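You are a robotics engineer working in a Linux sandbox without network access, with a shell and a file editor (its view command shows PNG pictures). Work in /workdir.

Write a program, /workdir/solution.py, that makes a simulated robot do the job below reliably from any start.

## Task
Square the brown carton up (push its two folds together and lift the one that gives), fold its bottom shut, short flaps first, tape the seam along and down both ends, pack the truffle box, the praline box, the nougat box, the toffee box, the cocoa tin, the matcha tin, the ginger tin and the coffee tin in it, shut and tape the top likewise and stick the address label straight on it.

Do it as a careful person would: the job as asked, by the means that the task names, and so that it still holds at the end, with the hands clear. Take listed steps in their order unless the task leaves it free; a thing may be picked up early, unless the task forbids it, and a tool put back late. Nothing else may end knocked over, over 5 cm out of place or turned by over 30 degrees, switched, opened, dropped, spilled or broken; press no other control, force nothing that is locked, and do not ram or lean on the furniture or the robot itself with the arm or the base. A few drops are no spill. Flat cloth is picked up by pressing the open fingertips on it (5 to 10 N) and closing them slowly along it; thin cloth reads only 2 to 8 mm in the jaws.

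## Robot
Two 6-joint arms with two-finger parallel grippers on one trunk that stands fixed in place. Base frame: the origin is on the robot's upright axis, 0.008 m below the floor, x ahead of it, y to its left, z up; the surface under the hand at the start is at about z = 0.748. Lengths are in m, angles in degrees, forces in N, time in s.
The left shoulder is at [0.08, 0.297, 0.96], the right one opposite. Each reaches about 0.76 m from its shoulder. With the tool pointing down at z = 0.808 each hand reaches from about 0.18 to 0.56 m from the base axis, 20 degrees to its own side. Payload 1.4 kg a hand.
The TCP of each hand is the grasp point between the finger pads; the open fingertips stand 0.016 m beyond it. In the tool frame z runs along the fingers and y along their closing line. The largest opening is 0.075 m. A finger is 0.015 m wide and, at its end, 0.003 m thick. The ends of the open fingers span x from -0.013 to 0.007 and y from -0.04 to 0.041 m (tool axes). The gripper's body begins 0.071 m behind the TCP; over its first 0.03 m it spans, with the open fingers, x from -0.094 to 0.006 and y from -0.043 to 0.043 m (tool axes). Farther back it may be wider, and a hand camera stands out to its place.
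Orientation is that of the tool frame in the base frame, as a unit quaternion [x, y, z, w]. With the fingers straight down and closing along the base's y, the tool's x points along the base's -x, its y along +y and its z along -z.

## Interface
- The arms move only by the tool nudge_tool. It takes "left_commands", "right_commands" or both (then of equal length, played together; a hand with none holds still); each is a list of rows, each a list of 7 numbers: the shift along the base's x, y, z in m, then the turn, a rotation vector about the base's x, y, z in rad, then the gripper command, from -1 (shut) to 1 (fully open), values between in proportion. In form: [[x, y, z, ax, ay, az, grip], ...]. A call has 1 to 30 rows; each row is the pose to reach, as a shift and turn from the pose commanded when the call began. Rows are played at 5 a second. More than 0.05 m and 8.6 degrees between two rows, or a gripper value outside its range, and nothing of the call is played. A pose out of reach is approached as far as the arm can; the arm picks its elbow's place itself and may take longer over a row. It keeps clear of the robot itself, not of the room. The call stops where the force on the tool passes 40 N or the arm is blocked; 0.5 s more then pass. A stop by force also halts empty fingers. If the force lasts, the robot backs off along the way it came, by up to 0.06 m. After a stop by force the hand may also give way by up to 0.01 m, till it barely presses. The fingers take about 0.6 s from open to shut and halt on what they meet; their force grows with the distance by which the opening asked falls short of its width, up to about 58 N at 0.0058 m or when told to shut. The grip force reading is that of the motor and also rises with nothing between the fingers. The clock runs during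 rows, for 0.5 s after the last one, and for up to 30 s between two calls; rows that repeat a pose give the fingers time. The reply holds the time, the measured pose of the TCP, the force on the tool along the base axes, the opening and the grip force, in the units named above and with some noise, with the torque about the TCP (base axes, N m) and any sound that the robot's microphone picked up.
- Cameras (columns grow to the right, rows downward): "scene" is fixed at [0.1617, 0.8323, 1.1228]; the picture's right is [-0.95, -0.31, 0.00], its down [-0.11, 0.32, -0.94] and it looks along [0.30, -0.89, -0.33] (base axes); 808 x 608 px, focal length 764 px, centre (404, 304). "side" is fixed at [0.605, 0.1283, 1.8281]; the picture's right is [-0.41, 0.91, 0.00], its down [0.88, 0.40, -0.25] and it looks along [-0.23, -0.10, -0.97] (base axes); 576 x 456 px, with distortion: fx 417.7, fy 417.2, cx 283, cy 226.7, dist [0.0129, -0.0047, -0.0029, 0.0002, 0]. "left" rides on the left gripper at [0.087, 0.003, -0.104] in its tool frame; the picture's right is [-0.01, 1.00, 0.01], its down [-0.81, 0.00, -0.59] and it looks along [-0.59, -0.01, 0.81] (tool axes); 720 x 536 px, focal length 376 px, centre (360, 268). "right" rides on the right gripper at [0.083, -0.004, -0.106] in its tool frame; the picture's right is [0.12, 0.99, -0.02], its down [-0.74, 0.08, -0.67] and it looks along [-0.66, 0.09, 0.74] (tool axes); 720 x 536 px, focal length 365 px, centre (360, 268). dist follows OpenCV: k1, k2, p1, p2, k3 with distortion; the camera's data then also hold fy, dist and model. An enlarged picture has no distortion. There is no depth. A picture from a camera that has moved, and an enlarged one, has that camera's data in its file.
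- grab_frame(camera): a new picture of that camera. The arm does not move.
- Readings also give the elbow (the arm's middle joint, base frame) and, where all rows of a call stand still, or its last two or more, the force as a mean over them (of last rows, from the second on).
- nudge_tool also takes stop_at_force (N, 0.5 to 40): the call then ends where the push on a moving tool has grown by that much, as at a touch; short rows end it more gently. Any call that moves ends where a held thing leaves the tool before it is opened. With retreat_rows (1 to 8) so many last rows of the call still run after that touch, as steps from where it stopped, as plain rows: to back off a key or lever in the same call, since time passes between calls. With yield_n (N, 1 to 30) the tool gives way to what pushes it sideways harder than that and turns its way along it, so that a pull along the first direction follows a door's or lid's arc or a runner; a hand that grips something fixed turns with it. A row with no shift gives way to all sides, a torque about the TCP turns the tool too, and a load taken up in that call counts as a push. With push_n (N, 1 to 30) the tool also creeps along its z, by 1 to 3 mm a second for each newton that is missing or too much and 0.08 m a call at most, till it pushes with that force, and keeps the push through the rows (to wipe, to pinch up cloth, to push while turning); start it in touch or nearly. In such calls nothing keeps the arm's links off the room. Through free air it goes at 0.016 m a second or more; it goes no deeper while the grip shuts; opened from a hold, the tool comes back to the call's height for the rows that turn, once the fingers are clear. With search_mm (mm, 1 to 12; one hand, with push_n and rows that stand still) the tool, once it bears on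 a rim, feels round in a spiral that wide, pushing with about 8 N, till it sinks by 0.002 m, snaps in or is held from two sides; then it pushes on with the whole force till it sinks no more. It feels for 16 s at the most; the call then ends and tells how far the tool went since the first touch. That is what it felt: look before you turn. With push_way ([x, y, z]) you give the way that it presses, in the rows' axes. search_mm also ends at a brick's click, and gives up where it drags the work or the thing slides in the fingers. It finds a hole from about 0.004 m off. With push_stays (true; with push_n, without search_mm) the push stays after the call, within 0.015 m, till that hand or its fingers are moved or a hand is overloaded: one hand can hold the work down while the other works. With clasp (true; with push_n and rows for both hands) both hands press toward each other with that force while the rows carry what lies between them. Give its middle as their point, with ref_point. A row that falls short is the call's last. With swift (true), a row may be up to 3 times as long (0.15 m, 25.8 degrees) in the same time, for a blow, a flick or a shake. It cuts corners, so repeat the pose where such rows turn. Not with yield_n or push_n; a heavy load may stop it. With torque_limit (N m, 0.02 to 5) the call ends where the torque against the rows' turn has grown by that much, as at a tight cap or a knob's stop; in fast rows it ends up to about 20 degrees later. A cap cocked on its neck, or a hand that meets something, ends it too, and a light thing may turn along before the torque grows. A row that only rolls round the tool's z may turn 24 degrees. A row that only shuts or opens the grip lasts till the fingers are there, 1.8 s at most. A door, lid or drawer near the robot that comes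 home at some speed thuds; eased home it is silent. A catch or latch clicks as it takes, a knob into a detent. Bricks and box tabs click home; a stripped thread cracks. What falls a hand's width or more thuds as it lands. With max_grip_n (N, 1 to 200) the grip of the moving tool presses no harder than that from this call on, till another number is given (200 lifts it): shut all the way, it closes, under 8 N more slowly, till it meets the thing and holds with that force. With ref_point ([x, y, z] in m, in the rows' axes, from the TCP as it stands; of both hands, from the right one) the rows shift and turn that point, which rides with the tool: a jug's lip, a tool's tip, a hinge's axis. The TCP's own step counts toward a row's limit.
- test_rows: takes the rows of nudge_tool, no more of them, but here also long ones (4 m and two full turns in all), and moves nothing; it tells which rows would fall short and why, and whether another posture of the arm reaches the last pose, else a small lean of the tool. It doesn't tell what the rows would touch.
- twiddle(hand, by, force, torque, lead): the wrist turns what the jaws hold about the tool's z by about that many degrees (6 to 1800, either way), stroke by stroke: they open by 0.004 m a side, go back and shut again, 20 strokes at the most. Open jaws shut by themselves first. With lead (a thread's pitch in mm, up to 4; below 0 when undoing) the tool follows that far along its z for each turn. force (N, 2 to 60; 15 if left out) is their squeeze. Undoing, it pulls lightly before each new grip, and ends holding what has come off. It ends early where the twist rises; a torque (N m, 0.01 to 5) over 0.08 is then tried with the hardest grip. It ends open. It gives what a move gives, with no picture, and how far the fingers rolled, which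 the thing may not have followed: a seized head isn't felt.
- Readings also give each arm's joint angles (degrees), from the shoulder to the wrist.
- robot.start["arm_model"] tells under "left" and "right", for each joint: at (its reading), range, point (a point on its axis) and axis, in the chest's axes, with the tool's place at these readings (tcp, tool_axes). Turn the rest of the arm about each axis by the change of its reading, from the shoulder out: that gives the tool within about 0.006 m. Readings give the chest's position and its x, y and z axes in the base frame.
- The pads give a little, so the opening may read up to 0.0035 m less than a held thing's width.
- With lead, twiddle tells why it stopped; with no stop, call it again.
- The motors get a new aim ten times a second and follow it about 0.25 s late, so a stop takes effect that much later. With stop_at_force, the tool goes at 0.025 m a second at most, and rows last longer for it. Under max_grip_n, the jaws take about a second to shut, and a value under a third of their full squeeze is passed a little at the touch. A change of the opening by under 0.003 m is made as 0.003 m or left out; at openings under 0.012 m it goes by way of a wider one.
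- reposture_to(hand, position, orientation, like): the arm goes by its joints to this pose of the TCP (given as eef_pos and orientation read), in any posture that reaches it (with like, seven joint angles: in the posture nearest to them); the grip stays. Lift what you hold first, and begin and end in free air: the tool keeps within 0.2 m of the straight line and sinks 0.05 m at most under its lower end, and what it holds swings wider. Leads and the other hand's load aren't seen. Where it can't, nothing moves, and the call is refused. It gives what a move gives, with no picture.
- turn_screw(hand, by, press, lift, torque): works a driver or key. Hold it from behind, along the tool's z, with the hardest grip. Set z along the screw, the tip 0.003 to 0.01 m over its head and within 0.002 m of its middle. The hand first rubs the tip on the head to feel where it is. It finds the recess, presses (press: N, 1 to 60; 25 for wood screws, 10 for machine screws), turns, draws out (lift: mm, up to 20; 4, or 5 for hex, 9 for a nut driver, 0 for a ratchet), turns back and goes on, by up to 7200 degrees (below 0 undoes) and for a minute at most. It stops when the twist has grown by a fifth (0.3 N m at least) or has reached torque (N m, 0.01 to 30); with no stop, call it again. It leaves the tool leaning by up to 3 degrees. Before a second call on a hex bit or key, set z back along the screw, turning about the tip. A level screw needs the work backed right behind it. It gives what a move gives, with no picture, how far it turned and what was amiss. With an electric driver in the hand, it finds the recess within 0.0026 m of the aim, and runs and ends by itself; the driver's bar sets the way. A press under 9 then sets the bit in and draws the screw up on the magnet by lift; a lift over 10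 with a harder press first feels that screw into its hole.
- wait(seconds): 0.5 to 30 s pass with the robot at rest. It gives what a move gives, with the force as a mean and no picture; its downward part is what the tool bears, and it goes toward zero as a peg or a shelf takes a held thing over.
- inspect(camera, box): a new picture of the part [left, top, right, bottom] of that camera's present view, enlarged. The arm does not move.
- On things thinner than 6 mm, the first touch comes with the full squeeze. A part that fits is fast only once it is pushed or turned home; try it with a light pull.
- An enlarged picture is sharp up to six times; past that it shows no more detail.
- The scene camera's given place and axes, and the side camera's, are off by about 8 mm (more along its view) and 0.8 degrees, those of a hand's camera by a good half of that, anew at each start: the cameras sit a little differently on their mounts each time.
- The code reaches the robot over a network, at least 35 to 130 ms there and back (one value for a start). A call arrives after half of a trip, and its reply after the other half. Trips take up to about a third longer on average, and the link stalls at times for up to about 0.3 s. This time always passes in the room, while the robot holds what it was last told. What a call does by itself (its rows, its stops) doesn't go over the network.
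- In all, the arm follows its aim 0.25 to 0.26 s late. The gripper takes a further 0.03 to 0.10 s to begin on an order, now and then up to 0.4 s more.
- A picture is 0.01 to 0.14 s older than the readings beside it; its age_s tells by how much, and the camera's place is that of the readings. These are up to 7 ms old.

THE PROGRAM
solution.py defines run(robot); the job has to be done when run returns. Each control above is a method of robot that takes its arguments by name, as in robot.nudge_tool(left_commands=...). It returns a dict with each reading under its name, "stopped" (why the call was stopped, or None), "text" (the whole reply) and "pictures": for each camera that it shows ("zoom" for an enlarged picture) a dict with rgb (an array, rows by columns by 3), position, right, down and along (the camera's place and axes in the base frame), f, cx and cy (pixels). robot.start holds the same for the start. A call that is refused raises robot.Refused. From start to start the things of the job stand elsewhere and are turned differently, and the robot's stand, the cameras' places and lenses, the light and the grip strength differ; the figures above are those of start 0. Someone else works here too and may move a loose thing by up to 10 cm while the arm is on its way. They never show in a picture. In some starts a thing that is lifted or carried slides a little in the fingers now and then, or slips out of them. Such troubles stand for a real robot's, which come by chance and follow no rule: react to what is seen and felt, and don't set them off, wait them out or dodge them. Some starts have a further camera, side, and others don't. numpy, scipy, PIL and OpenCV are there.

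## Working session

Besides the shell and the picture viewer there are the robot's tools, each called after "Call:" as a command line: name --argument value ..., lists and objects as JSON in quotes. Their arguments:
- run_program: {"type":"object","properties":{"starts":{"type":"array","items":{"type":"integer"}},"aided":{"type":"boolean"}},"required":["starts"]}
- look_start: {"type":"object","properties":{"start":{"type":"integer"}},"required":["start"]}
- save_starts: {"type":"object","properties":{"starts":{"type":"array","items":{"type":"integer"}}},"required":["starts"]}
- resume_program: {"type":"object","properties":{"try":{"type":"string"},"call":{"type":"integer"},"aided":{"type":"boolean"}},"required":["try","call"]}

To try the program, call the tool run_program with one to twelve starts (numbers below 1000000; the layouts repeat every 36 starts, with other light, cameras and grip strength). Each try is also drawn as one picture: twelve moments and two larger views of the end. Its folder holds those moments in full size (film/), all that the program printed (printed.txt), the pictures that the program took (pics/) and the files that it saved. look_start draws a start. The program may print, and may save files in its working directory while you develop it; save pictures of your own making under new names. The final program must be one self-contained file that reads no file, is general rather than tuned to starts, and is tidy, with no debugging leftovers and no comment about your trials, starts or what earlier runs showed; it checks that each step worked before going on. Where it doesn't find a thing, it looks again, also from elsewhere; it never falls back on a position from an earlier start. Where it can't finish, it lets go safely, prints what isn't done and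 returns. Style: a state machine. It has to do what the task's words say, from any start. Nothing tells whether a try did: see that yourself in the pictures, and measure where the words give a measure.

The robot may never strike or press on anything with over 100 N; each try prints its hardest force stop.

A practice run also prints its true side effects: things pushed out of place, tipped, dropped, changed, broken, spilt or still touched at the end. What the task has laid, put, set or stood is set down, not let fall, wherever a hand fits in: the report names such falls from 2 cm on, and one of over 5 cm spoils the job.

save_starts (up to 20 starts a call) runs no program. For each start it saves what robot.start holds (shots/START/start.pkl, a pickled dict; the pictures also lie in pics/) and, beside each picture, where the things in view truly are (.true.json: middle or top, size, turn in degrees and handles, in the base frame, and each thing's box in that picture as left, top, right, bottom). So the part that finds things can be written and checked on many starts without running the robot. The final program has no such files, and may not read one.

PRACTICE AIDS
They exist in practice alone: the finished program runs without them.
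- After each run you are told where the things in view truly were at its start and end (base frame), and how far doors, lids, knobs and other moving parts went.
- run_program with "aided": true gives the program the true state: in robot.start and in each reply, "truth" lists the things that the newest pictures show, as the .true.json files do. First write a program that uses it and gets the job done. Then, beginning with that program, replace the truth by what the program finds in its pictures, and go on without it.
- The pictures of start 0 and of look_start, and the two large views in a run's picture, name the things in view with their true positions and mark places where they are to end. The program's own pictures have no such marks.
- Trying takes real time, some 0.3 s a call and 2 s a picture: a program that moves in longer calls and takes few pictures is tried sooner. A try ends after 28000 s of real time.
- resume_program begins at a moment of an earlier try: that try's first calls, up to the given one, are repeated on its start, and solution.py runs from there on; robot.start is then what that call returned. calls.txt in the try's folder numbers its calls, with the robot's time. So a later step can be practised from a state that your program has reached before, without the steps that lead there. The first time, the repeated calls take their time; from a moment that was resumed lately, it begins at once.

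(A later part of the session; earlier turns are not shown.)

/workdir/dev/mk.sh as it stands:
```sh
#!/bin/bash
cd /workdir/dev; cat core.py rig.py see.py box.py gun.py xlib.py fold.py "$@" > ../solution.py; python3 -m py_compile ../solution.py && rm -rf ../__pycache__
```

View /tmp/g.png

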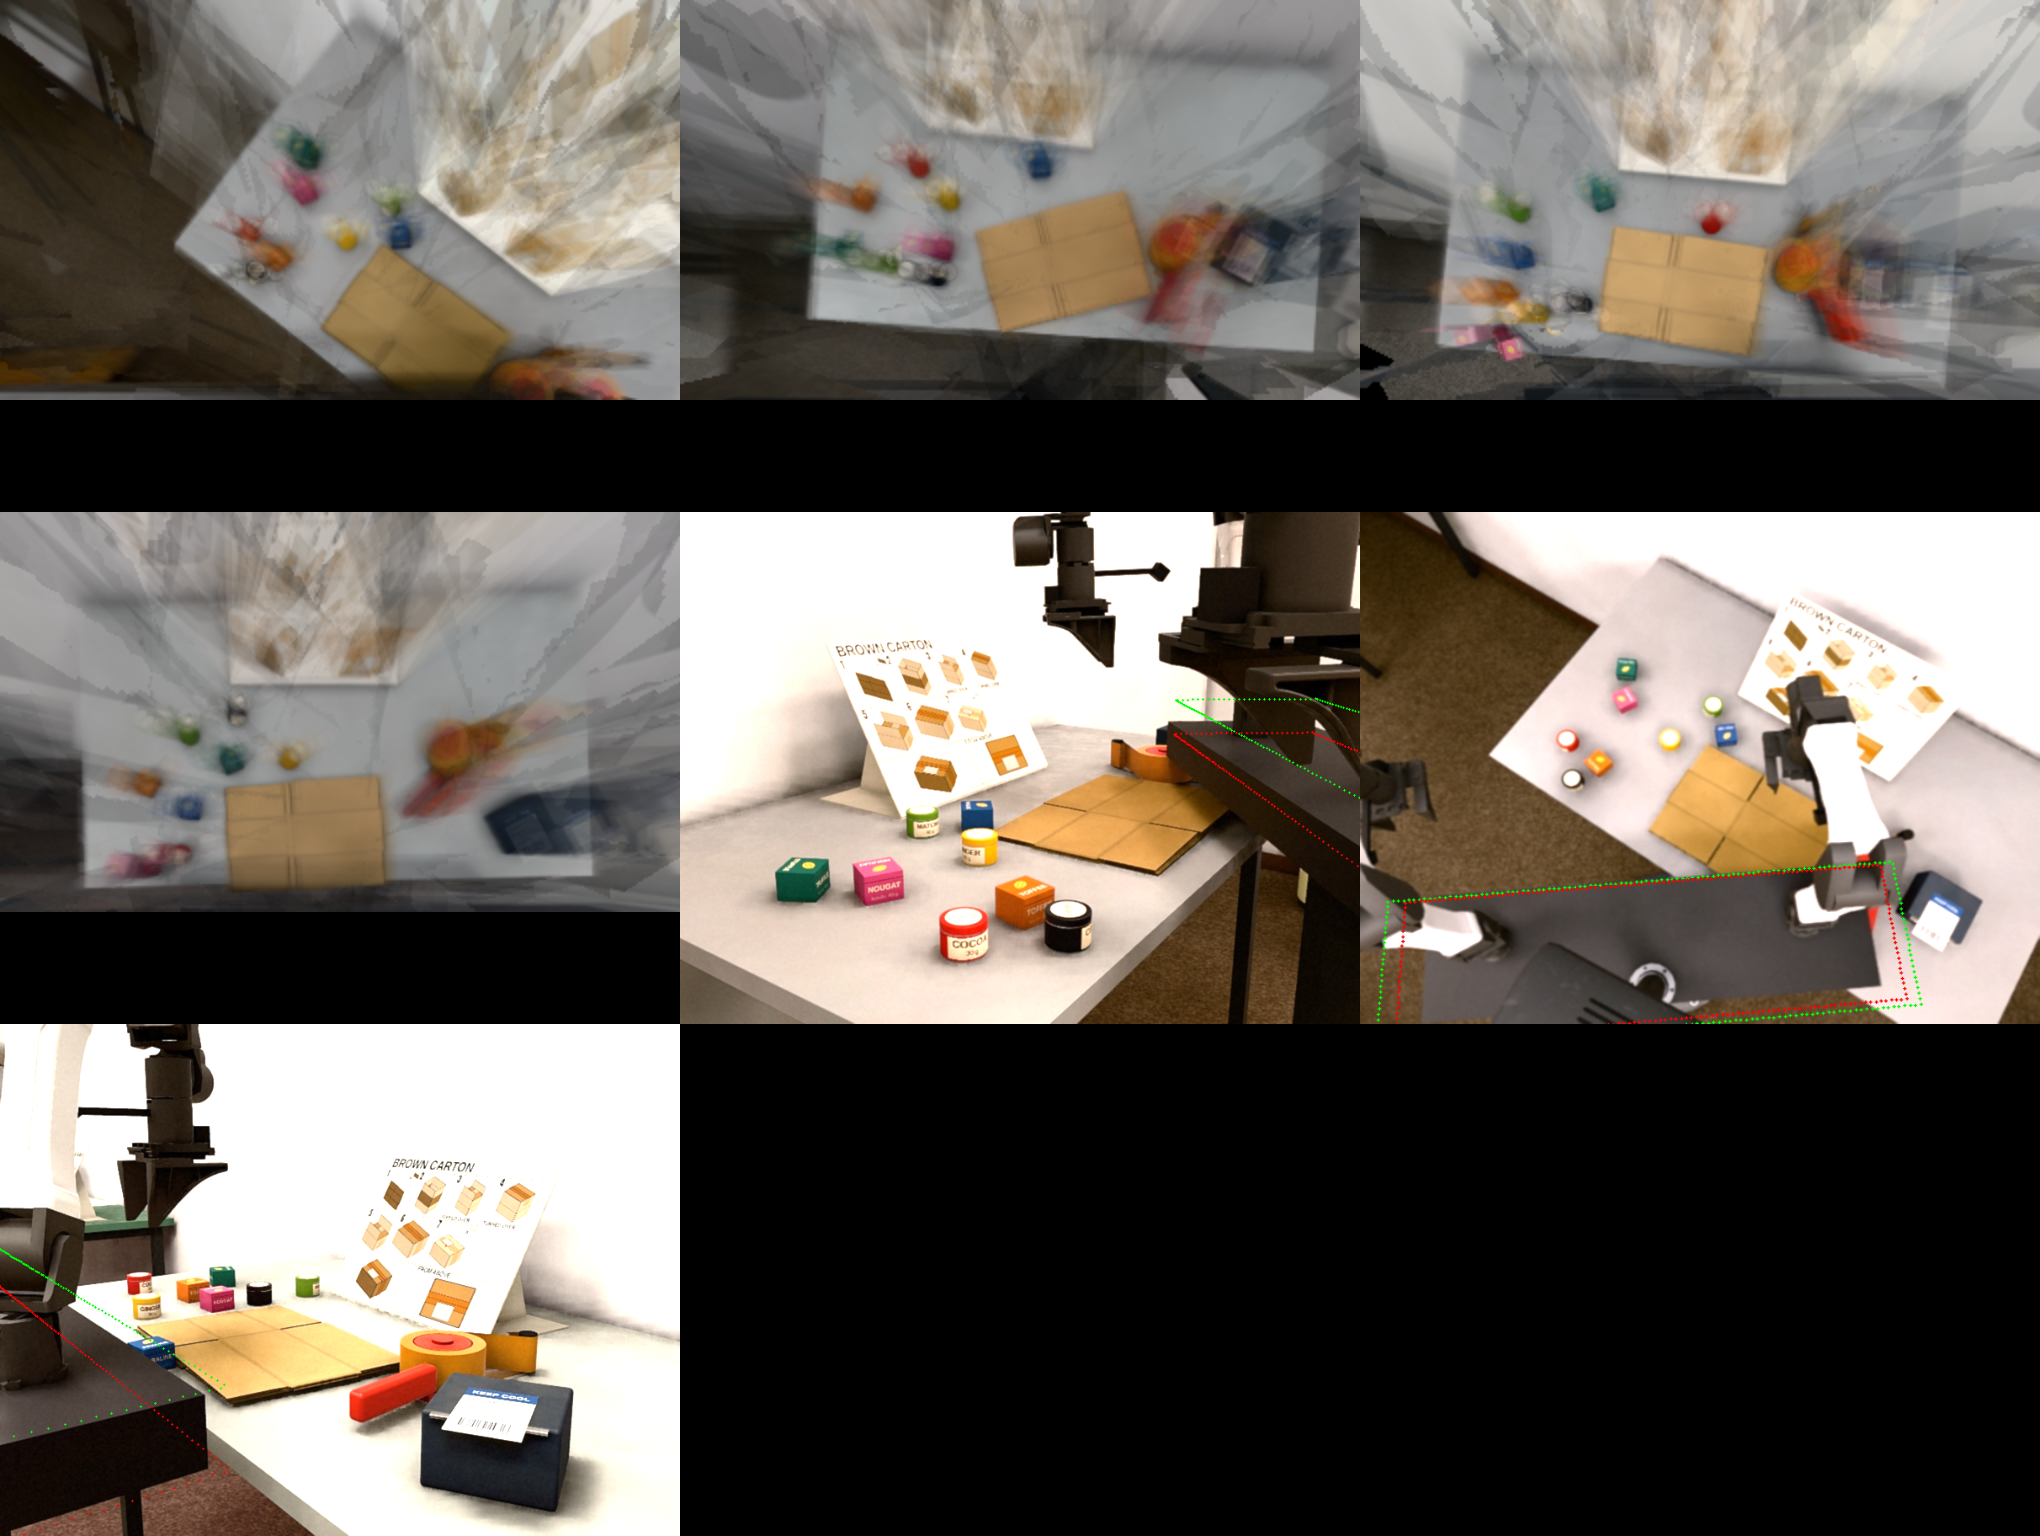

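```bash
cd /workdir; wc -l src/*; cat src/mk.sh
```

```text
   315 src/1_core.py
   287 src/2_rig.py
   297 src/3_see.py
   189 src/4_things.py
    85 src/5_carton.py
   362 src/6_plans.py
   245 src/7_cell.py
   355 src/8_moving.py
   496 src/90_work.py
   290 src/91_job.py
     6 src/mk.sh
  2927 total
#!/bin/sh
# mk.sh            -> clean final program
# mk.sh 'python'   -> with the development layer and these extra lines
cd /workdir; cat src/[0-9]*.py > solution.py
if [ $# -gt 0 ]; then cat dev/spy.py >> solution.py; printf '%s\n' "$@" >> solution.py; fi
python3 -m py_compile solution.py
```

```bash
cd /workdir; cat src/8_moving*
```

```text
# ---------------------------------------------------------------- moving things about

def gap_to(points, radii, blocks):
    return min((block.distance(points) - radii).min() for block in blocks)


def zone_of(*parts, wider=0.):
    """Balls (x, y, z, radius) for the room that cartons and steps take."""
    return np.vstack([np.column_stack([part.swept[0][0], part.swept[1] - .02]) if isinstance(part, Step)
                      else np.pad(part.points(), ((0, 0), (0, 1)), constant_values=.008 + wider) for part in parts])


def between(a, b, share, lift=0.):
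    """The carton part of the way from one rest to another, with its lowest edge so high over the table."""
    yaw, roll = a.pose.yaw + wrap(b.pose.yaw - a.pose.yaw) * share, 90 * (a.lying + (int(b.lying) - a.lying) * share)
    carton = a.changed(tip_at(a.middle + (b.middle - a.middle) * share, rot(Z, yaw) @ rot(X, roll), vec(0, 0, -WALL / 2)))
    return a.changed(carton.pose + Z * (a.foot[2] + lift - carton.foot[2]))


class Mover(Cell):
    """Takes, carries and puts down the goods, the gun and the carton."""

    def __init__(self, robot):
        super().__init__(robot)
        self.gun_home, self.gun_turned, self.roller = None, False, None
        self.places, self.reserved, self.blocked = [], NOWHERE, Counter()

    def grid(self, xs, ys, step=.02):
        points = np.array([(x, y, self.table.z) for x in np.arange(*xs, step) for y in np.arange(*ys, step)])
        return points[self.table.inside(points) > 0]

    def surroundings(self):
        """What the carton and the hands have to keep clear of; the goods can be put aside."""
        return self.fixed() + (self.gun.blocks() if self.gun_turned and not self.right.held else [])

    def room_for(self, carton):
        points = carton.points()
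        return min((self.table.inside(points).min() + .035) / .04, gap_to(points, 0, self.surroundings()[1:] + ROBOT) / .025, 1)

    def in_the_way(self, zone):
        return [thing for thing in self.loose() if gap_to(zone[:, :3], zone[:, 3], thing.blocks()) < .008]

    def by_distance(self, things):
        return sorted(things, key=lambda thing: norm(thing.pose.p - self.left.chain.base))

    def make_room(self, zone):
        """Put aside whatever stands in a zone. Tells whether there was any."""
        things = self.in_the_way(zone)
        for thing in self.by_distance(things):
            if thing is self.gun:
                self.turn_gun(zone)
            else:
                self.shift_good(thing, zone)
        return bool(things)

    def grasp(self, thing, step, opening, force):
        arm = step.arm
        self.approach(step, opening=opening)
        slip = self.confirm(thing, arm)
        above, there = (aim.within(slip) for aim in step.aims)
        self.go({arm: [above, there]}, speed=.07, hold=1)
        self.settle(arm, tolerance=.002, tries=3)
        check(norm(arm.lag()) < .007, f'the hand does not get down to the {thing.name}')
        self.jaws(arm, 0, hold=5, max_grip_n=force)
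        check(thing.WIDTHS[0] < arm.width < thing.WIDTHS[1], f'the {thing.name} is not in the jaws')
        arm.held, arm.grip = thing, thing.pose.inv() @ there.pose

    def lift(self, arm):
        self.back_off({arm: Z * .04 - arm.aim.pose.R[:, 2] * .015}, .06)
        check(arm.width > arm.held.WIDTHS[0], f'the {arm.held.name} slipped from the jaws')

    def lower(self, step):
        """Bring what a hand holds down along a step, until it rests. A gun that has sagged in the jaws touches early."""
        arm = step.arm
        self.go({arm: [*step.aims[1:-1], step.aims[-1] + Z * .007]}, speed=.08, hold=1)
        if arm.lag()[2] > -.011:
            self.settle(arm, tries=2)
        elif arm.held is not self.gun:
            self.go({arm: step.aims[-2::-1]})
            self.unknown.append(Block(step.aims[-1].pose @ arm.grip.inv(), (.03, .03, .02)))
            raise Trouble(f'something lies where the {arm.held.name} is to go')
        self.go({arm: step.aims[-1].exerting(-Z * (arm.held.WEIGHT + .8))}, speed=.03, hold=1)

    def release(self, arm, opening):
        thing, pose = arm.held, arm.pose @ arm.grip.inv()
        thing.pose, arm.held = flat((*pose.p[:2], self.table.z), pose.yaw), None
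        self.go({arm: arm.aim.exerting(opening=opening)}, hold=3)

    def put_down(self, step, opening):
        self.approach(step)
        self.lower(step)
        self.release(step.arm, opening)
        self.back_off({step.arm: Z * .07})

    # the goods

    def picking(self, good, tilt, short=0., askew=False, least=0.):
        return picking_plan(good.square, tilt, short, askew).best(self.left, good.pose, self.blocks(good), None, least)

    def take_good(self, good, step):
        askew = good.square and abs(wrap(bearing(step.aims[1].pose.R[:, 1]) - good.pose.yaw, 90)) > 5
        self.grasp(good, step, Arm.FULL if askew else .064, 10)

    def drag_good(self, good):
        arm, top = self.left, good.pose.p + Z * (2 * Good.ON_SIDE.p[2] if good.lying else Good.HEIGHT)
        step = dragging_plan().best(arm, flat(top, bearing(top - arm.chain.base)), self.blocks(good))
        check(step.merit > 0, f'the hand cannot get at the {good.name}')
        self.approach(step, opening=0)
        slip = self.confirm(good, arm) @ top - top
        slip = max((slip, slip / 2, slip * 0), key=lambda slip: min(arm.reach(step.aims[1].pose + slip), 1))
        above, on, near = (aim + slip for aim in step.aims)
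        self.go({arm: [above, on]}, speed=.04, hold=2)
        self.go({arm: [near, near.exerting() + Z * .03]}, speed=.03, hold=1)
        self.relocate(good, arm, good.pose + (near.pose.p - on.pose.p) * .7)

    def shift_good(self, good, zone=NOWHERE):
        """Put a good where it is handy and out of the way, upright if that can be. One too far to grip is drawn nearer."""
        arm = self.left
        step = righting_plan().best(arm, good.pose, self.blocks(good), None, .2) if good.lying else Step()
        if step.merit > 0:
            self.take_good(good, step)
            arm.grip, good.lying = Good.ON_SIDE.inv() @ arm.grip, False
        else:
            grip = pick_best([(1 - tilt / 100 - short * 15, (tilt, short, not good.lying)) for tilt in (0, 15, 30, 40, 46) for short in {0, .006 * (tilt < 40)}],
                             lambda grip, least: self.picking(good, *grip, max(least, .15)).merit)
            if not grip:
                return self.drag_good(good)
            self.take_good(good, self.picking(good, *grip))
        self.lift(arm)
        self.set_good_aside(zone)

    def set_good_aside(self, zone=NOWHERE):
        arm, blocks, spots = self.left, self.blocks(), self.grid((.2, .66), (-.1, .75), .015)
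        off = np.abs(np.linalg.norm((spots - arm.chain.base)[:, :2], axis=1) - .35)
        free = np.min([block.distance(spots + Z * .02) for block in blocks[1:] + ROBOT], 0)
        worth = np.min([(free - .036) / .03, (self.table.inside(spots) - .035) / .02, (self.clearance(zone)(spots) - .044) / .02], 0)
        worth = np.clip(worth, 0, 1) * np.maximum(1 - (off / .14) ** 2, .25 - off)
        worth *= np.clip((self.clearance(self.reserved)(spots) - .03) / .025, .4, 1)
        plan = Plan([(arm.held.lying * abs(yaw - 180) / 30, [Aim(flat(Z * z, yaw) @ arm.grip) for z in (.05, 0)])
                     for yaw in range(0, 360, 15)], .064)
        spot = pick_best([(w, flat(spot, bearing(spot - arm.chain.base))) for w, spot in zip(worth, spots) if w > 0],
                         lambda spot, least: plan.best(arm, spot, blocks, None, least).merit)
        check(spot, f'there is no room to put the {arm.held.name} aside')
        self.put_down(plan.best(arm, spot, blocks), min(arm.width + .018, Arm.FULL))

    def clearance(self, zone):
        """A function that tells how far points on the table are from the low part of a zone."""
        free, origin = np.ones(CELLS.shape[:2], np.uint8), CELLS[0, 0, :2]
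        for x, y, _, radius in (zone[zone[:, 2] - zone[:, 3] < self.table.z + .08] - (*origin, 0, 0)) / CELL:
            cv2.circle(free, (round(y), round(x)), round(radius), 0, -1)
        far = cv2.distanceTransform(free, cv2.DIST_L2, 5) * CELL
        return lambda points: far[tuple(np.moveaxis(np.clip((points[..., :2] - origin) / CELL + .5, 0, vec(*far.shape) - 1).astype(int), -1, 0))]

    # the tape gun

    def gun_step(self, pose, reverse, cartons=()):
        return gun_plan(reverse).best(self.right, pose, self.blocks(self.gun) + [block for carton in cartons for block in carton.blocks()])

    def take_gun(self, reverse):
        step = self.gun_step(self.gun.pose, reverse)
        check(step.merit > 0, 'the hand cannot get at the tape gun')
        self.grasp(self.gun, step, .045, 200)
        self.gun_home, self.roller = self.gun_home or self.gun.pose, self.see_roller() if reverse else None
        self.lift(self.right)

    def see_roller(self):
        """Where in the tool's frame the roller of the gripped gun is seen to be."""
        arm, view = self.right, self.look(self.right)
        hand = arm.pose
        fit = max((Fit(lambda x: self.gun.solids(hand @ twist(x) @ arm.grip.inv()), (0, 0, 0, 0, sag, 0), (.003, .001, .003, .01, .12, .01),
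                       [view], (40, 28, 18, 12, 8, 5, 4, 3)) for sag in (0, -.1, .1)), key=lambda fit: fit.share)
        return twist(fit.x) @ arm.grip.inv() @ Gun.ROLLER

    def nudge_gun(self):
        """Push the gun ahead until the hand has room at its handle."""
        arm, gun = self.right, self.gun
        far = next((far for far in (.02, .03, .04, .05, .06, .08) if self.gun_step(gun.pose @ Pose(X * (far - .008)), False).merit > .3), None)
        step = nudging_plan(far).best(arm, gun.pose, self.blocks(gun)) if far else Step()
        check(step.merit > 0, 'the hand cannot get at the tape gun')
        self.approach(step, opening=0)
        slip = self.confirm(gun, arm)
        self.gun_home = self.gun_home or gun.pose
        _, behind, ahead = (aim.within(slip) for aim in step.aims)
        self.go({arm: [behind, ahead.exerting(gun.pose.R[:, 0] * 2)]}, speed=.04, hold=1)
        self.settle(arm, tolerance=.004, tries=1)
        self.back_off({arm: Z * .06 - gun.pose.R[:, 0] * .02})
        self.relocate(gun, arm, gun.pose @ Pose(X * far))

    def gun_spot(self, zone, grips):
        """A free place for the gun in which the hand reaches it with these grips."""
        blocks, gun, choices = self.blocks(self.gun)[1:] + ROBOT, self.gun, []
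        handles, needed, wanted = self.grid((.16, .6), (-.8, .1), .015), self.clearance(zone), self.clearance(self.reserved)
        for yaw in range(-180, 180, 8):
            R = rot(Z, yaw)
            places = handles - R @ vec(-.03, 0, 0)
            reach = np.min([self.right.chain.solve_all(places + R @ grip.p + Z * z, np.tile(R @ grip.R, (len(places), 1, 1)))[1]
                            for grip in map(gun_grip, grips) for z in (0, .06)], 0)
            places, reach = places[reach > 4], reach[reach > 4]
            centres = places[:, None] + gun.BALLS[:, :3] @ R.T
            free = np.min([(block.distance(centres) - gun.BALLS[:, 3]).min(1) for block in blocks], 0)
            worth = np.min([np.minimum(reach / 16, 1), (free - .004) / .02, (self.table.inside(centres[:, :15]).min(1) - .01) / .03,
                            ((needed(centres) - gun.BALLS[:, 3]).min(1) - .012) / .025], 0)
            worth *= np.clip((wanted(centres) - gun.BALLS[:, 3]).min(1) / .025, .3, 1)
            worth *= 1 - np.linalg.norm(places - gun.pose.p, axis=1) * .4 - (places[:, 1] + .8) * .4
            choices += [(w, Pose(place, R)) for w, place in zip(worth, places) if w > 0]
        return pick_best(choices, lambda pose, _: min(self.gun_step(pose, reverse, self.places).merit for reverse in grips))

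    def turn_gun(self, zone=NOWHERE):
        """Lay the gun where it can be taken either way round, or at least out of the way."""
        turned = self.gun_spot(zone, (False, True))
        spot = turned or self.gun_spot(zone, (False,))
        check(spot, 'there is no room to lay the tape gun')
        ahead, reverse = (self.gun_step(self.gun.pose, reverse).merit > .1 for reverse in (False, True))
        reverse = bool(reverse and turned and not ahead)
        if not ahead and not reverse:
            self.nudge_gun()
        self.take_gun(reverse)
        self.lay_gun(spot)
        self.gun_turned = bool(turned)

    def home_for_gun(self, carton):
        """The gun's own place, or one close by that the hand has more room at, and its merit with the carton here."""
        blocks, column = self.fixed() + carton.blocks(), [Block(flat(carton.foot, carton.pose.yaw), (LONG / 2, SHORT / 2, 1))]

        def merit(pose, least=0.):
            balls = self.gun.balls(pose)
            room = min(gap_to(balls[:, :3], balls[:, 3], column) / .04, gap_to(balls[:, :3], balls[:, 3], blocks[1:]) / .01)
            return min(room, gun_plan(False).best(self.right, pose, blocks, None, least).merit) if room > least else 0

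        pose = pick_best([(1 - norm((x, y)) * 20 - abs(turn) / 50, self.gun_home @ flat((x, y, 0), turn)) for x, y, turn in product(
            (-.01, 0, .01, .02, .03), (-.01, 0, .01), (-16, -8, 0, 8, 16))], merit, .6)
        return pose, merit(pose) if pose else 0

    def lay_gun(self, pose):
        arm = self.right
        self.put_down(Step(1, arm, [Aim(pose @ arm.grip + Z * z) for z in (.045, 0)], arm.hand()), .045)

    # the carton

    def carrying(self, carton, goal, least=0.):
        """The best pinch of a flap by which the carton gets to a goal, and the carton on that way."""
        leads = (20, 20, 20, 20, 16, 10, 0) if carton.lying else (0,) * 5
        shares = np.linspace(0, 1, len(leads))
        stages = [between(carton, goal, share, .008 * carton.lying * (0 < share < 1)) for share in shares]
        blocks, frames = self.surroundings(), [stage.pose for stage in stages[:1] + stages]
        room = min(min(gap_to(stage.points(), 0, blocks[1:] + ROBOT) for stage in stages[1:]) / .015, 1)
        if room <= least:
            return Step(), stages
        step = finest(pinch_plan(side, round(carton.corner), leads).best(arm, frames, blocks, None, least)
                      for arm in self.arms for side in (('back',) if carton.lying else SIDES + ENDS * carton.closed)
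                      if abs(carton.folds[side]) < 25)
        step.merit = min(step.merit, room)
        return step, stages

    def goal_toward(self, carton, target):
        """Where to stand the carton next: at the target if one carry gets it there, else as near as can be."""
        choices = [(1 - abs(wrap(yaw - carton.pose.yaw)) / 900, (target.foot, yaw)) for yaw in (target.pose.yaw, target.pose.yaw + 180)]
        choices += [(.45 - norm(foot - target.foot) - abs(wrap(yaw - target.pose.yaw, 180)) / 500, (foot, yaw))
                    for foot in self.grid((.28, .58), (-.2, .2), .04) for yaw in carton.pose.yaw + np.arange(-60, 61, 20)]

        def merit(choice, least):
            goal = carton.placed(*choice)
            room = self.room_for(goal)
            return room if room <= least else min(room, self.carrying(carton, goal, least)[0].merit)

        choice = pick_best(choices, merit, .7)
        return choice and carton.placed(*choice)

    def fit_for_standing(self, carton, target, least=0.):
        """How well a lying carton can be stood up, at best right at the target."""
        goals = ((1, target.foot, target.pose.yaw), (.7, carton.foot + carton.pose.R[:, 2] * .03, carton.pose.yaw))
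        return max(worth * self.carrying(carton, carton.placed(foot, yaw), least)[0].merit for worth, foot, yaw in goals)

    def sliding(self, start, goal, least=0.):
        frames = [flat(carton.foot, carton.pose.yaw) for carton in (between(start, goal, share) for share in (0, 0, 0, 0, .25, .5, .75, 1))]
        blocks = self.table.blocks(.011) + self.surroundings()[1:]
        shape = round(start.corner), start.lying, start.closed, *(round(fold / 45) * 45 for fold in start.folds.values())
        return max(([sliding_plan(arm.side, arm.side * across, *shape).best(arm, frames, blocks, None, least) for arm in self.arms]
                    for across in ((0,) if start.lying else (1, -1))), key=lambda steps: min(step.merit for step in steps))

    def sliding_goal(self, start, fitness, scope=1, wish=None):
        """A fit place to which both hands can slide the carton, as near as can be to its start or to a wish."""
        wish = wish or start

        def merit(choice, least):
            goal = start.placed(*choice, start.lying)
            value = self.room_for(goal)
            if value > least:
                value = min(value, fitness(goal, least))
            return min(value, *(step.merit * 1.5 for step in self.sliding(start, goal, least / 1.5))) if value > least else value

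        choice = pick_best([(1 - (norm(foot - wish.foot) * 2 + abs(turn) / 150) / scope, (foot, wish.pose.yaw + turn))
                            for foot in self.grid((.34, .56), (-.16, .2), .03 * scope) for turn in range(-30 * scope, 16, 15)], merit, .6)
        check(choice, 'there is no room to slide the carton to')
        return start.placed(*choice, start.lying)

    def next_rest(self, carton, target, care=1.):
        """Where the carton goes next on its way to a target, and the steps and stages of that move."""
        if carton.lying and self.fit_for_standing(carton, target) < .4 * care:
            goal = self.sliding_goal(carton, lambda goal, least: self.fit_for_standing(goal, target, least / .75) * .75)
            return goal, self.sliding(carton, goal), [between(carton, goal, share) for share in (.3, .6, 1)]
        goal = self.goal_toward(carton, target)
        check(goal, 'the hands cannot carry the carton from where it is')
        step, stages = self.carrying(carton, goal)
        return goal, [step], stages[1:]

    def slide(self, goal):
        """Take the carton between both hands and slide it over the table."""
        steps = self.sliding(self.carton, goal)
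        check(min(step.merit for step in steps) > 0, 'the hands cannot slide the carton')
        self.make_room(zone_of(*steps, goal, between(self.carton, goal, .5)))
        self.approach(*steps, opening=0 if goal.lying else .04)
        self.confirm_carton()
        self.carton, self.likely = goal, [self.carton]
        self.go({step.arm: step.aims[1:4] for step in steps}, speed=.04, hold=1)
        self.go({step.arm: step.aims[4:] for step in steps}, speed=.05, spin=15, hold=1)
        inward = {arm: unit(arm.aim.force * (1, 1, 0)) for arm in self.arms}
        for _ in range(0 if goal.lying else 2):
            give = np.mean([arm.lag() @ inward[arm] for arm in self.arms])
            for arm in self.arms:
                arm.urge((arm.lag() - inward[arm] * give) * (.8, .8, 0))
            self.play({arm: [arm.aim] * 2 for arm in self.arms})
        self.back_off({arm: Z * .01 - inward[arm] * (.025 if goal.lying else .035) for arm in self.arms})

    def pinch(self, *steps):
        self.approach(*steps, opening=.045)
        self.confirm_carton()
        self.go({step.arm: step.aims[1] for step in steps}, speed=.06, hold=1)
        self.settle(*(step.arm for step in steps), tolerance=.003)
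        for arm in (step.arm for step in steps):
            if self.carton.lying:
                self.nip(arm, arm.aim + Z * .045 * norm(arm.aim.pose.R[:2, 1]))
            else:
                self.jaws(arm, 0, hold=4, max_grip_n=200)
            check(arm.width < .008, 'the flap is not in the jaws')

    def unpinch(self, *arms):
        self.go({arm: arm.aim.exerting(opening=.035) for arm in arms}, hold=3)
        self.back_off({arm: Z * .03 - arm.aim.pose.R[:, 2] * .03 for arm in arms}, .06)

    def carry_toward(self, target, care):
        """Take the carton by a flap and stand it at the target, or else bring it nearer to that."""
        goal, steps, stages = self.next_rest(self.carton, target, care)
        if goal.lying:
            return self.slide(goal)
        step, = steps
        self.make_room(zone_of(step, *stages))
        self.pinch(step)
        self.carton, self.likely = goal.facing(target.pose.yaw), [self.carton]
        stopped = self.go({step.arm: step.aims[2:]}, speed=.07, spin=20, hold=2)
        self.settle(step.arm, tolerance=.004, tries=1)
        self.unpinch(step.arm)
        check(not stopped, f'the carton was not carried all the way: {stopped}')
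```

```bash
cd /workdir; cat src/2_rig.py
```

```text
# ---------------------------------------------------------------- moving the arms

class Trouble(Exception):
    """A step did not work."""


class Aim:
    """A way point: tool pose, the force to exert at a tool point there, and the jaws' opening (None: as before)."""

    def __init__(self, pose, force=(0, 0, 0), opening=None, at=TIP):
        self.pose, self.force, self.opening, self.at = pose, np.array(force, float), opening, at

    def __add__(self, shift):
        return Aim(self.pose + shift, self.force, self.opening, self.at)

    def exerting(self, force=(0, 0, 0), opening=None):
        return Aim(self.pose, force, opening, self.at)

    def within(self, frame):
        return Aim(frame @ self.pose, frame.R @ self.force, self.opening, self.at)

    def toward(self, other, s):
        pose = self.pose.toward(other.pose, s)
        start, end = self.pose @ other.at, other.pose @ other.at
        return Aim(tip_at(start + (end - start) * s, pose.R, other.at), self.force + (other.force - self.force) * s,
                   other.opening, other.at)


class Arm:
    FULL = .075
    MOST = np.radians([5, 5, 5, 14, 14, 8])

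    def __init__(self, name, model, reading):
        self.name, self.model, self.chest = name, model, Pose(reading['chest position'])
        self.chain = self.nominal = Chain(model, self.chest)
        self.side, self.errors = np.sign(self.chain.base[1]), np.zeros(15)
        self.held, self.grip, self.busy, self.adrift = None, None, False, False
        self.read(reading)
        self.opening = self.width
        self.restart()

    def calibrate(self, errors):
        """Take these errors into account: six joint offsets, the base's shift, the camera's shift and turn."""
        q = self.solve(self.aim.pose)[0] + errors[:6] - self.errors[:6]
        self.errors, self.chain = errors, Chain(self.model, self.chest + errors[6:9])
        self.aim = Aim(self.chain.pose(q), self.aim.force, None, self.aim.at)

    def camera(self, read_q, mount, errors=None):
        """Where the hand's camera truly is at these joint readings."""
        errors = self.errors if errors is None else errors
        return self.nominal.pose(read_q + errors[:6]) @ mount @ twist(errors[9:]) + errors[6:9]

    def read(self, reading):
        key = self.name + '_'
        self.read_pose = Pose(reading[key + 'eef_pos'], Rotation.from_quat(reading[key + 'orientation']).as_matrix())
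        self.read_q = self.nominal.solve(self.read_pose)[0]
        self.force = np.array(reading.get(key + 'mean force', reading[key + 'ft_force']))
        self.width, self.squeeze = reading[key + 'gripper_width'], reading[key + 'gripper_force']

    def restart(self):
        """After a stop the arm is told to stay where it is."""
        self.command, self.aim = self.read_pose, Aim(self.pose)
        self.relax()

    def relax(self):
        self.bias, self.shift = np.zeros(6), np.zeros(3)

    @property
    def q(self):
        return self.read_q + self.errors[:6]

    @property
    def pose(self):
        return self.chain.pose(self.q)

    def solve(self, pose):
        return self.chain.solve(pose)

    def reach(self, pose):
        return self.solve(pose)[1]

    def hand(self, opening=None):
        balls = hand_balls(self.width if opening is None else opening)
        return np.vstack([balls, self.held.balls(self.grip.inv())]) if self.held else balls

    def balls(self, Q=None, hand=None):
        """The room that the other arm has to leave to this one."""
        centres, radii = self.chain.balls(self.q if Q is None else Q, self.hand() if hand is None else hand)
        index = np.arange(len(radii)) - len(self.chain.link)
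        return centres, radii + np.select([index < 0, index < len(hand_balls(0))], (.03, .02))

    def row(self, aim):
        """The command that brings the soft arm, with its offsets, to an aim."""
        q = self.solve(aim.pose + self.shift)[0]
        forces = [(aim.force, aim.pose @ aim.at)]
        if self.held:
            forces.append((Z * self.held.WEIGHT, aim.pose @ self.grip.inv() @ self.held.BALANCE))
        strain = self.chain.strain(q, forces)
        return self.nominal.pose(np.clip(q + strain + self.bias - self.errors[:6], *(self.chain.limits + (.02, -.02)).T))

    def lag(self):
        """How far the tool's working point is from its aim."""
        return self.aim.pose @ self.aim.at - self.pose @ self.aim.at

    def correct(self):
        """Add to the joints' commands what they fell short by."""
        change = self.solve(self.aim.pose)[0] - self.q
        self.bias = (self.bias + change) / max(np.abs((self.bias + change) / self.MOST).max(), 1)

    def urge(self, shift):
        """Shift the commands from now on, without changing the aims."""
        self.shift = (self.shift + shift) / max(norm(self.shift + shift) / .04, 1)


class Rig:
    """Both arms and the cameras."""

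    def __init__(self, robot, model):
        self.robot, self.heard = robot, []
        self.left, self.right = self.arms = [Arm(name, model[name], robot.start) for name in ('left', 'right')]

    def other(self, arm):
        return self.right if arm is self.left else self.left

    def call(self, name, **arguments):
        try:
            reply = getattr(self.robot, name)(**arguments)
        except self.robot.Refused as refusal:
            raise Trouble(f'{name} was refused: {refusal}')
        self.heard += [line[7:] for line in reply['text'].split('\n') if line.startswith('heard: ')]
        if 'left_eef_pos' in reply:
            for arm in self.arms:
                arm.read(reply)
        return reply

    def play(self, rows, **options):
        """Play rows of aims, equally many for each arm. Returns why it stopped early, or None."""
        lists = {}
        for arm, aims in rows.items():
            lists[arm], opening, least = [], arm.opening, min(arm.reach(arm.pose), 0) - 1
            for aim in aims:
                if arm.reach(aim.pose) < least:
                    raise Trouble(f'the {arm.name} hand does not reach {np.round(aim.pose.p, 3)}')
                opening = opening if aim.opening is None else aim.opening
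                lists[arm].append((arm.row(aim), opening, aim))
        steps = [{arm: (arm.command, arm.opening, arm.aim) for arm in lists}]
        for row in zip(*lists.values()):
            last, row = steps[-1], dict(zip(lists, row))
            n = max(int(max(norm(row[a][0].p - last[a][0].p) / .048, angle(row[a][0].R, last[a][0].R) / 8.3)) for a in row)
            steps += [{a: (last[a][0].toward(row[a][0], (i + 1) / (n + 1)), *row[a][1:]) for a in row} for i in range(n + 1)]
        return self.send(steps[1:], options)

    def send(self, steps, options):
        """Send rows of (command, opening, aim). Card that springs away from open jaws stops a call, but is no reason to end."""
        while steps:
            part, arms = steps[:30], list(steps[0])
            for arm in arms:
                self.anchor(arm)
            commands = {arm.name + '_commands': [
                [*map(float, step[arm][0].p - arm.command.p), *map(float, rotvec(step[arm][0].R @ arm.command.R.T)),
                 float(np.clip(2 * step[arm][1] / Arm.FULL - 1, -1, 1))] for step in part] for arm in arms}
            reply = self.call('nudge_tool', **commands, **options)
            stopped = reply['stopped'] or ('out of reach' if 'out of reach' in reply['text'] else None)
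            loss = re.search(r'row (\d+) \((left|right) hand\): the held thing left', stopped or '')
            part = part[:max(int(loss[1]), 1)] if loss else part
            for arm in arms:
                (arm.command, arm.opening, arm.aim), arm.adrift = part[-1][arm], arm.adrift or bool(stopped)
            if stopped and not (loss and getattr(self, loss[2]).opening > .005):
                for arm in arms:
                    arm.restart()
                return stopped
            steps = steps[len(part):]
        return None

    def anchor(self, arm):
        """After a stop, tell the arm its pose outright, so that the next rows start from a known one."""
        if arm.adrift:
            pose = arm.row(arm.aim)
            with suppress(Trouble):
                reply = self.call('reposture_to', hand=arm.name, position=pose.p.tolist(),
                                  orientation=Rotation.from_matrix(pose.R).as_quat().tolist())
                arm.command, arm.adrift = (arm.read_pose, True) if reply['stopped'] else (pose, False)

    def go(self, ways, speed=.1, spin=30, hold=0, **options):
        """Move along straight lines through way points (poses or aims), the arms in step."""
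        ways = {arm: [w if isinstance(w, Aim) else Aim(w) for w in (way if isinstance(way, list) else [way])]
                for arm, way in ways.items()}
        rows, last = {arm: [] for arm in ways}, {arm: arm.aim for arm in ways}
        for i in range(max(map(len, ways.values()))):
            aims = {arm: way[min(i, len(way) - 1)] for arm, way in ways.items()}
            seconds = max(max(norm(a.pose @ a.at - last[arm].pose @ a.at) / speed, angle(a.pose.R, last[arm].pose.R) / spin,
                              norm(a.force - last[arm].force) / 15) for arm, a in aims.items())
            n = max(1, math.ceil(seconds * 5 - .2))
            for arm, aim in aims.items():
                rows[arm] += [last[arm].toward(aim, (j + 1) / n) for j in range(n)]
            last = aims
        return self.play({arm: row + row[-1:] * hold for arm, row in rows.items()}, **options)

    def jaws(self, arm, opening, hold=2, **options):
        aim = arm.aim
        return self.play({arm: [Aim(aim.pose, aim.force, opening, aim.at)] * (1 + hold)}, **options)

    def nip(self, arm, bent):
        """Close the jaws by degrees on a sheet that lies aslant between them, and go along as they bend it."""
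        closing = ((0, .028), (0, .02), (0, .016), (.2, .016), (.4, .012), (.6, .012), (.75, .008), (.9, .004), *[(1, 0)] * 4)
        self.play({arm: [arm.aim.toward(bent, share).exerting(opening=opening) for share, opening in closing]}, max_grip_n=200)

    def settle(self, *arms, tolerance=.0015, tries=4):
        """Make up for friction and load until the tools are where they are aimed."""
        for attempt in range(tries):
            late = [arm for arm in arms if norm(arm.lag()) > tolerance + attempt * .0008]
            if not late:
                return
            for arm in late:
                arm.correct()
            self.play({arm: [arm.aim] * 2 for arm in late})

    def back_off(self, shifts, speed=.08):
        """Take the force off and shift the hands, toward their bases as far as their reach needs."""
        ways = {}
        for arm, shift in shifts.items():
            inward = unit((arm.chain.base - arm.aim.pose.p) * (1, 1, 0))
            aims = [arm.aim.exerting() + (shift + inward * d) for d in (0, .01, -.01, .02, -.02, .035, .05)]
            ways[arm] = [arm.aim.exerting(), max(aims, key=lambda aim: min(arm.reach(aim.pose), 2))]
        return self.go(ways, speed)

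    def space(self, arm, blocks, opening=None, other=True):
        return Space(arm.chain, arm.hand(opening), blocks, self.other(arm).balls() if other else None)

    def travel(self, goals, blocks, opening=None, margin=.02, shunned=()):
        """Bring the hands to poses by a free way: together where that is clear, else one after the other."""
        ends, openings = {}, opening if isinstance(opening, dict) else dict.fromkeys(goals, opening)
        for arm, pose in goals.items():
            ends[arm], reach = arm.solve(pose)
            if reach < 0:
                raise Trouble(f'the {arm.name} hand does not reach {np.round(pose.p, 3)}')
        rows = None
        if len(goals) == 2:
            spaces = {arm: self.space(arm, blocks, openings.get(arm), False) for arm in goals}
            ways = {arm: spaces[arm].route(arm.q, q, margin, shunned) for arm, q in ends.items()}
            if all(ways.values()):
                rows = {arm: joint_rows(spaces[arm], way) for arm, way in ways.items()}
                n = max(map(len, rows.values()))
                rows = {arm: np.array(r + r[-1:] * (n - len(r))) for arm, r in rows.items()}
                gaps = gap_between(*(arm.balls(r) for arm, r in rows.items()))
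                if gaps.min() < min(.03, gaps[0] - .002, gaps[-1] - .002):
                    rows = None
        if rows:
            return self.follow(rows, openings)
        waiting = list(goals)
        while waiting:
            for arm in waiting:
                space = self.space(arm, blocks, openings.get(arm))
                apart = gap_between(arm.balls(ends[arm]), space.other)[0] > (0 if waiting[1:] else -.035)
                way = space.route(arm.q, ends[arm], margin, shunned) if apart else None
                if way:
                    break
            else:
                raise Trouble(f'no free way for the {arm.name} hand')
            self.follow({arm: joint_rows(space, way)}, openings)
            waiting.remove(arm)

    def follow(self, rows, openings):
        for arm in rows:
            arm.relax()
        pause = 2 * any(openings.get(arm) is not None and openings[arm] < arm.width - .015 for arm in rows)
        stopped = self.play({arm: [Aim(arm.chain.pose(q), opening=openings.get(arm)) for q in [r[0]] * pause + list(r)] for arm, r in rows.items()})
        ends = {arm: arm.chain.pose(r[-1]) for arm, r in rows.items()}
        if stopped and (stopped != 'out of reach' or any(norm(arm.pose.p - end.p) > .015 for arm, end in ends.items())):
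            raise Trouble(f'an arm was stopped on its way: {stopped}')
        for arm, end in ends.items():
            arm.aim = Aim(end)


def joint_rows(space, way):
    """Rows along joint way points, slow at the ends, at corners and where there is little room."""
    parts = [np.linspace(a, b, int(np.abs(b - a).max() / .03) + 2)[1:] for a, b in zip(way, way[1:])]
    Q = np.vstack([way[0], *parts])
    poses, pace = [space.chain.pose(q) for q in Q], np.interp(space.gaps(Q), (.01, .03), (.35, 1))
    lengths = [max(norm(u.p - v.p) / .04, angle(u.R, v.R) / 8, np.abs(a - b).max() / .15) + 1e-6 for u, v, a, b in zip(poses, poses[1:], Q, Q[1:])]
    pace[np.cumsum([0, *map(len, parts)])] = .3
    far = np.cumsum([0, *lengths])
    pace = (pace + .4 * np.abs(far - far[:, None])).min(1)
    times = np.cumsum([0, *(lengths / pace[1:])])
    return list(np.transpose([np.interp(np.linspace(0, times[-1], int(times[-1]) + 2)[1:], times, joint) for joint in Q.T]))
```

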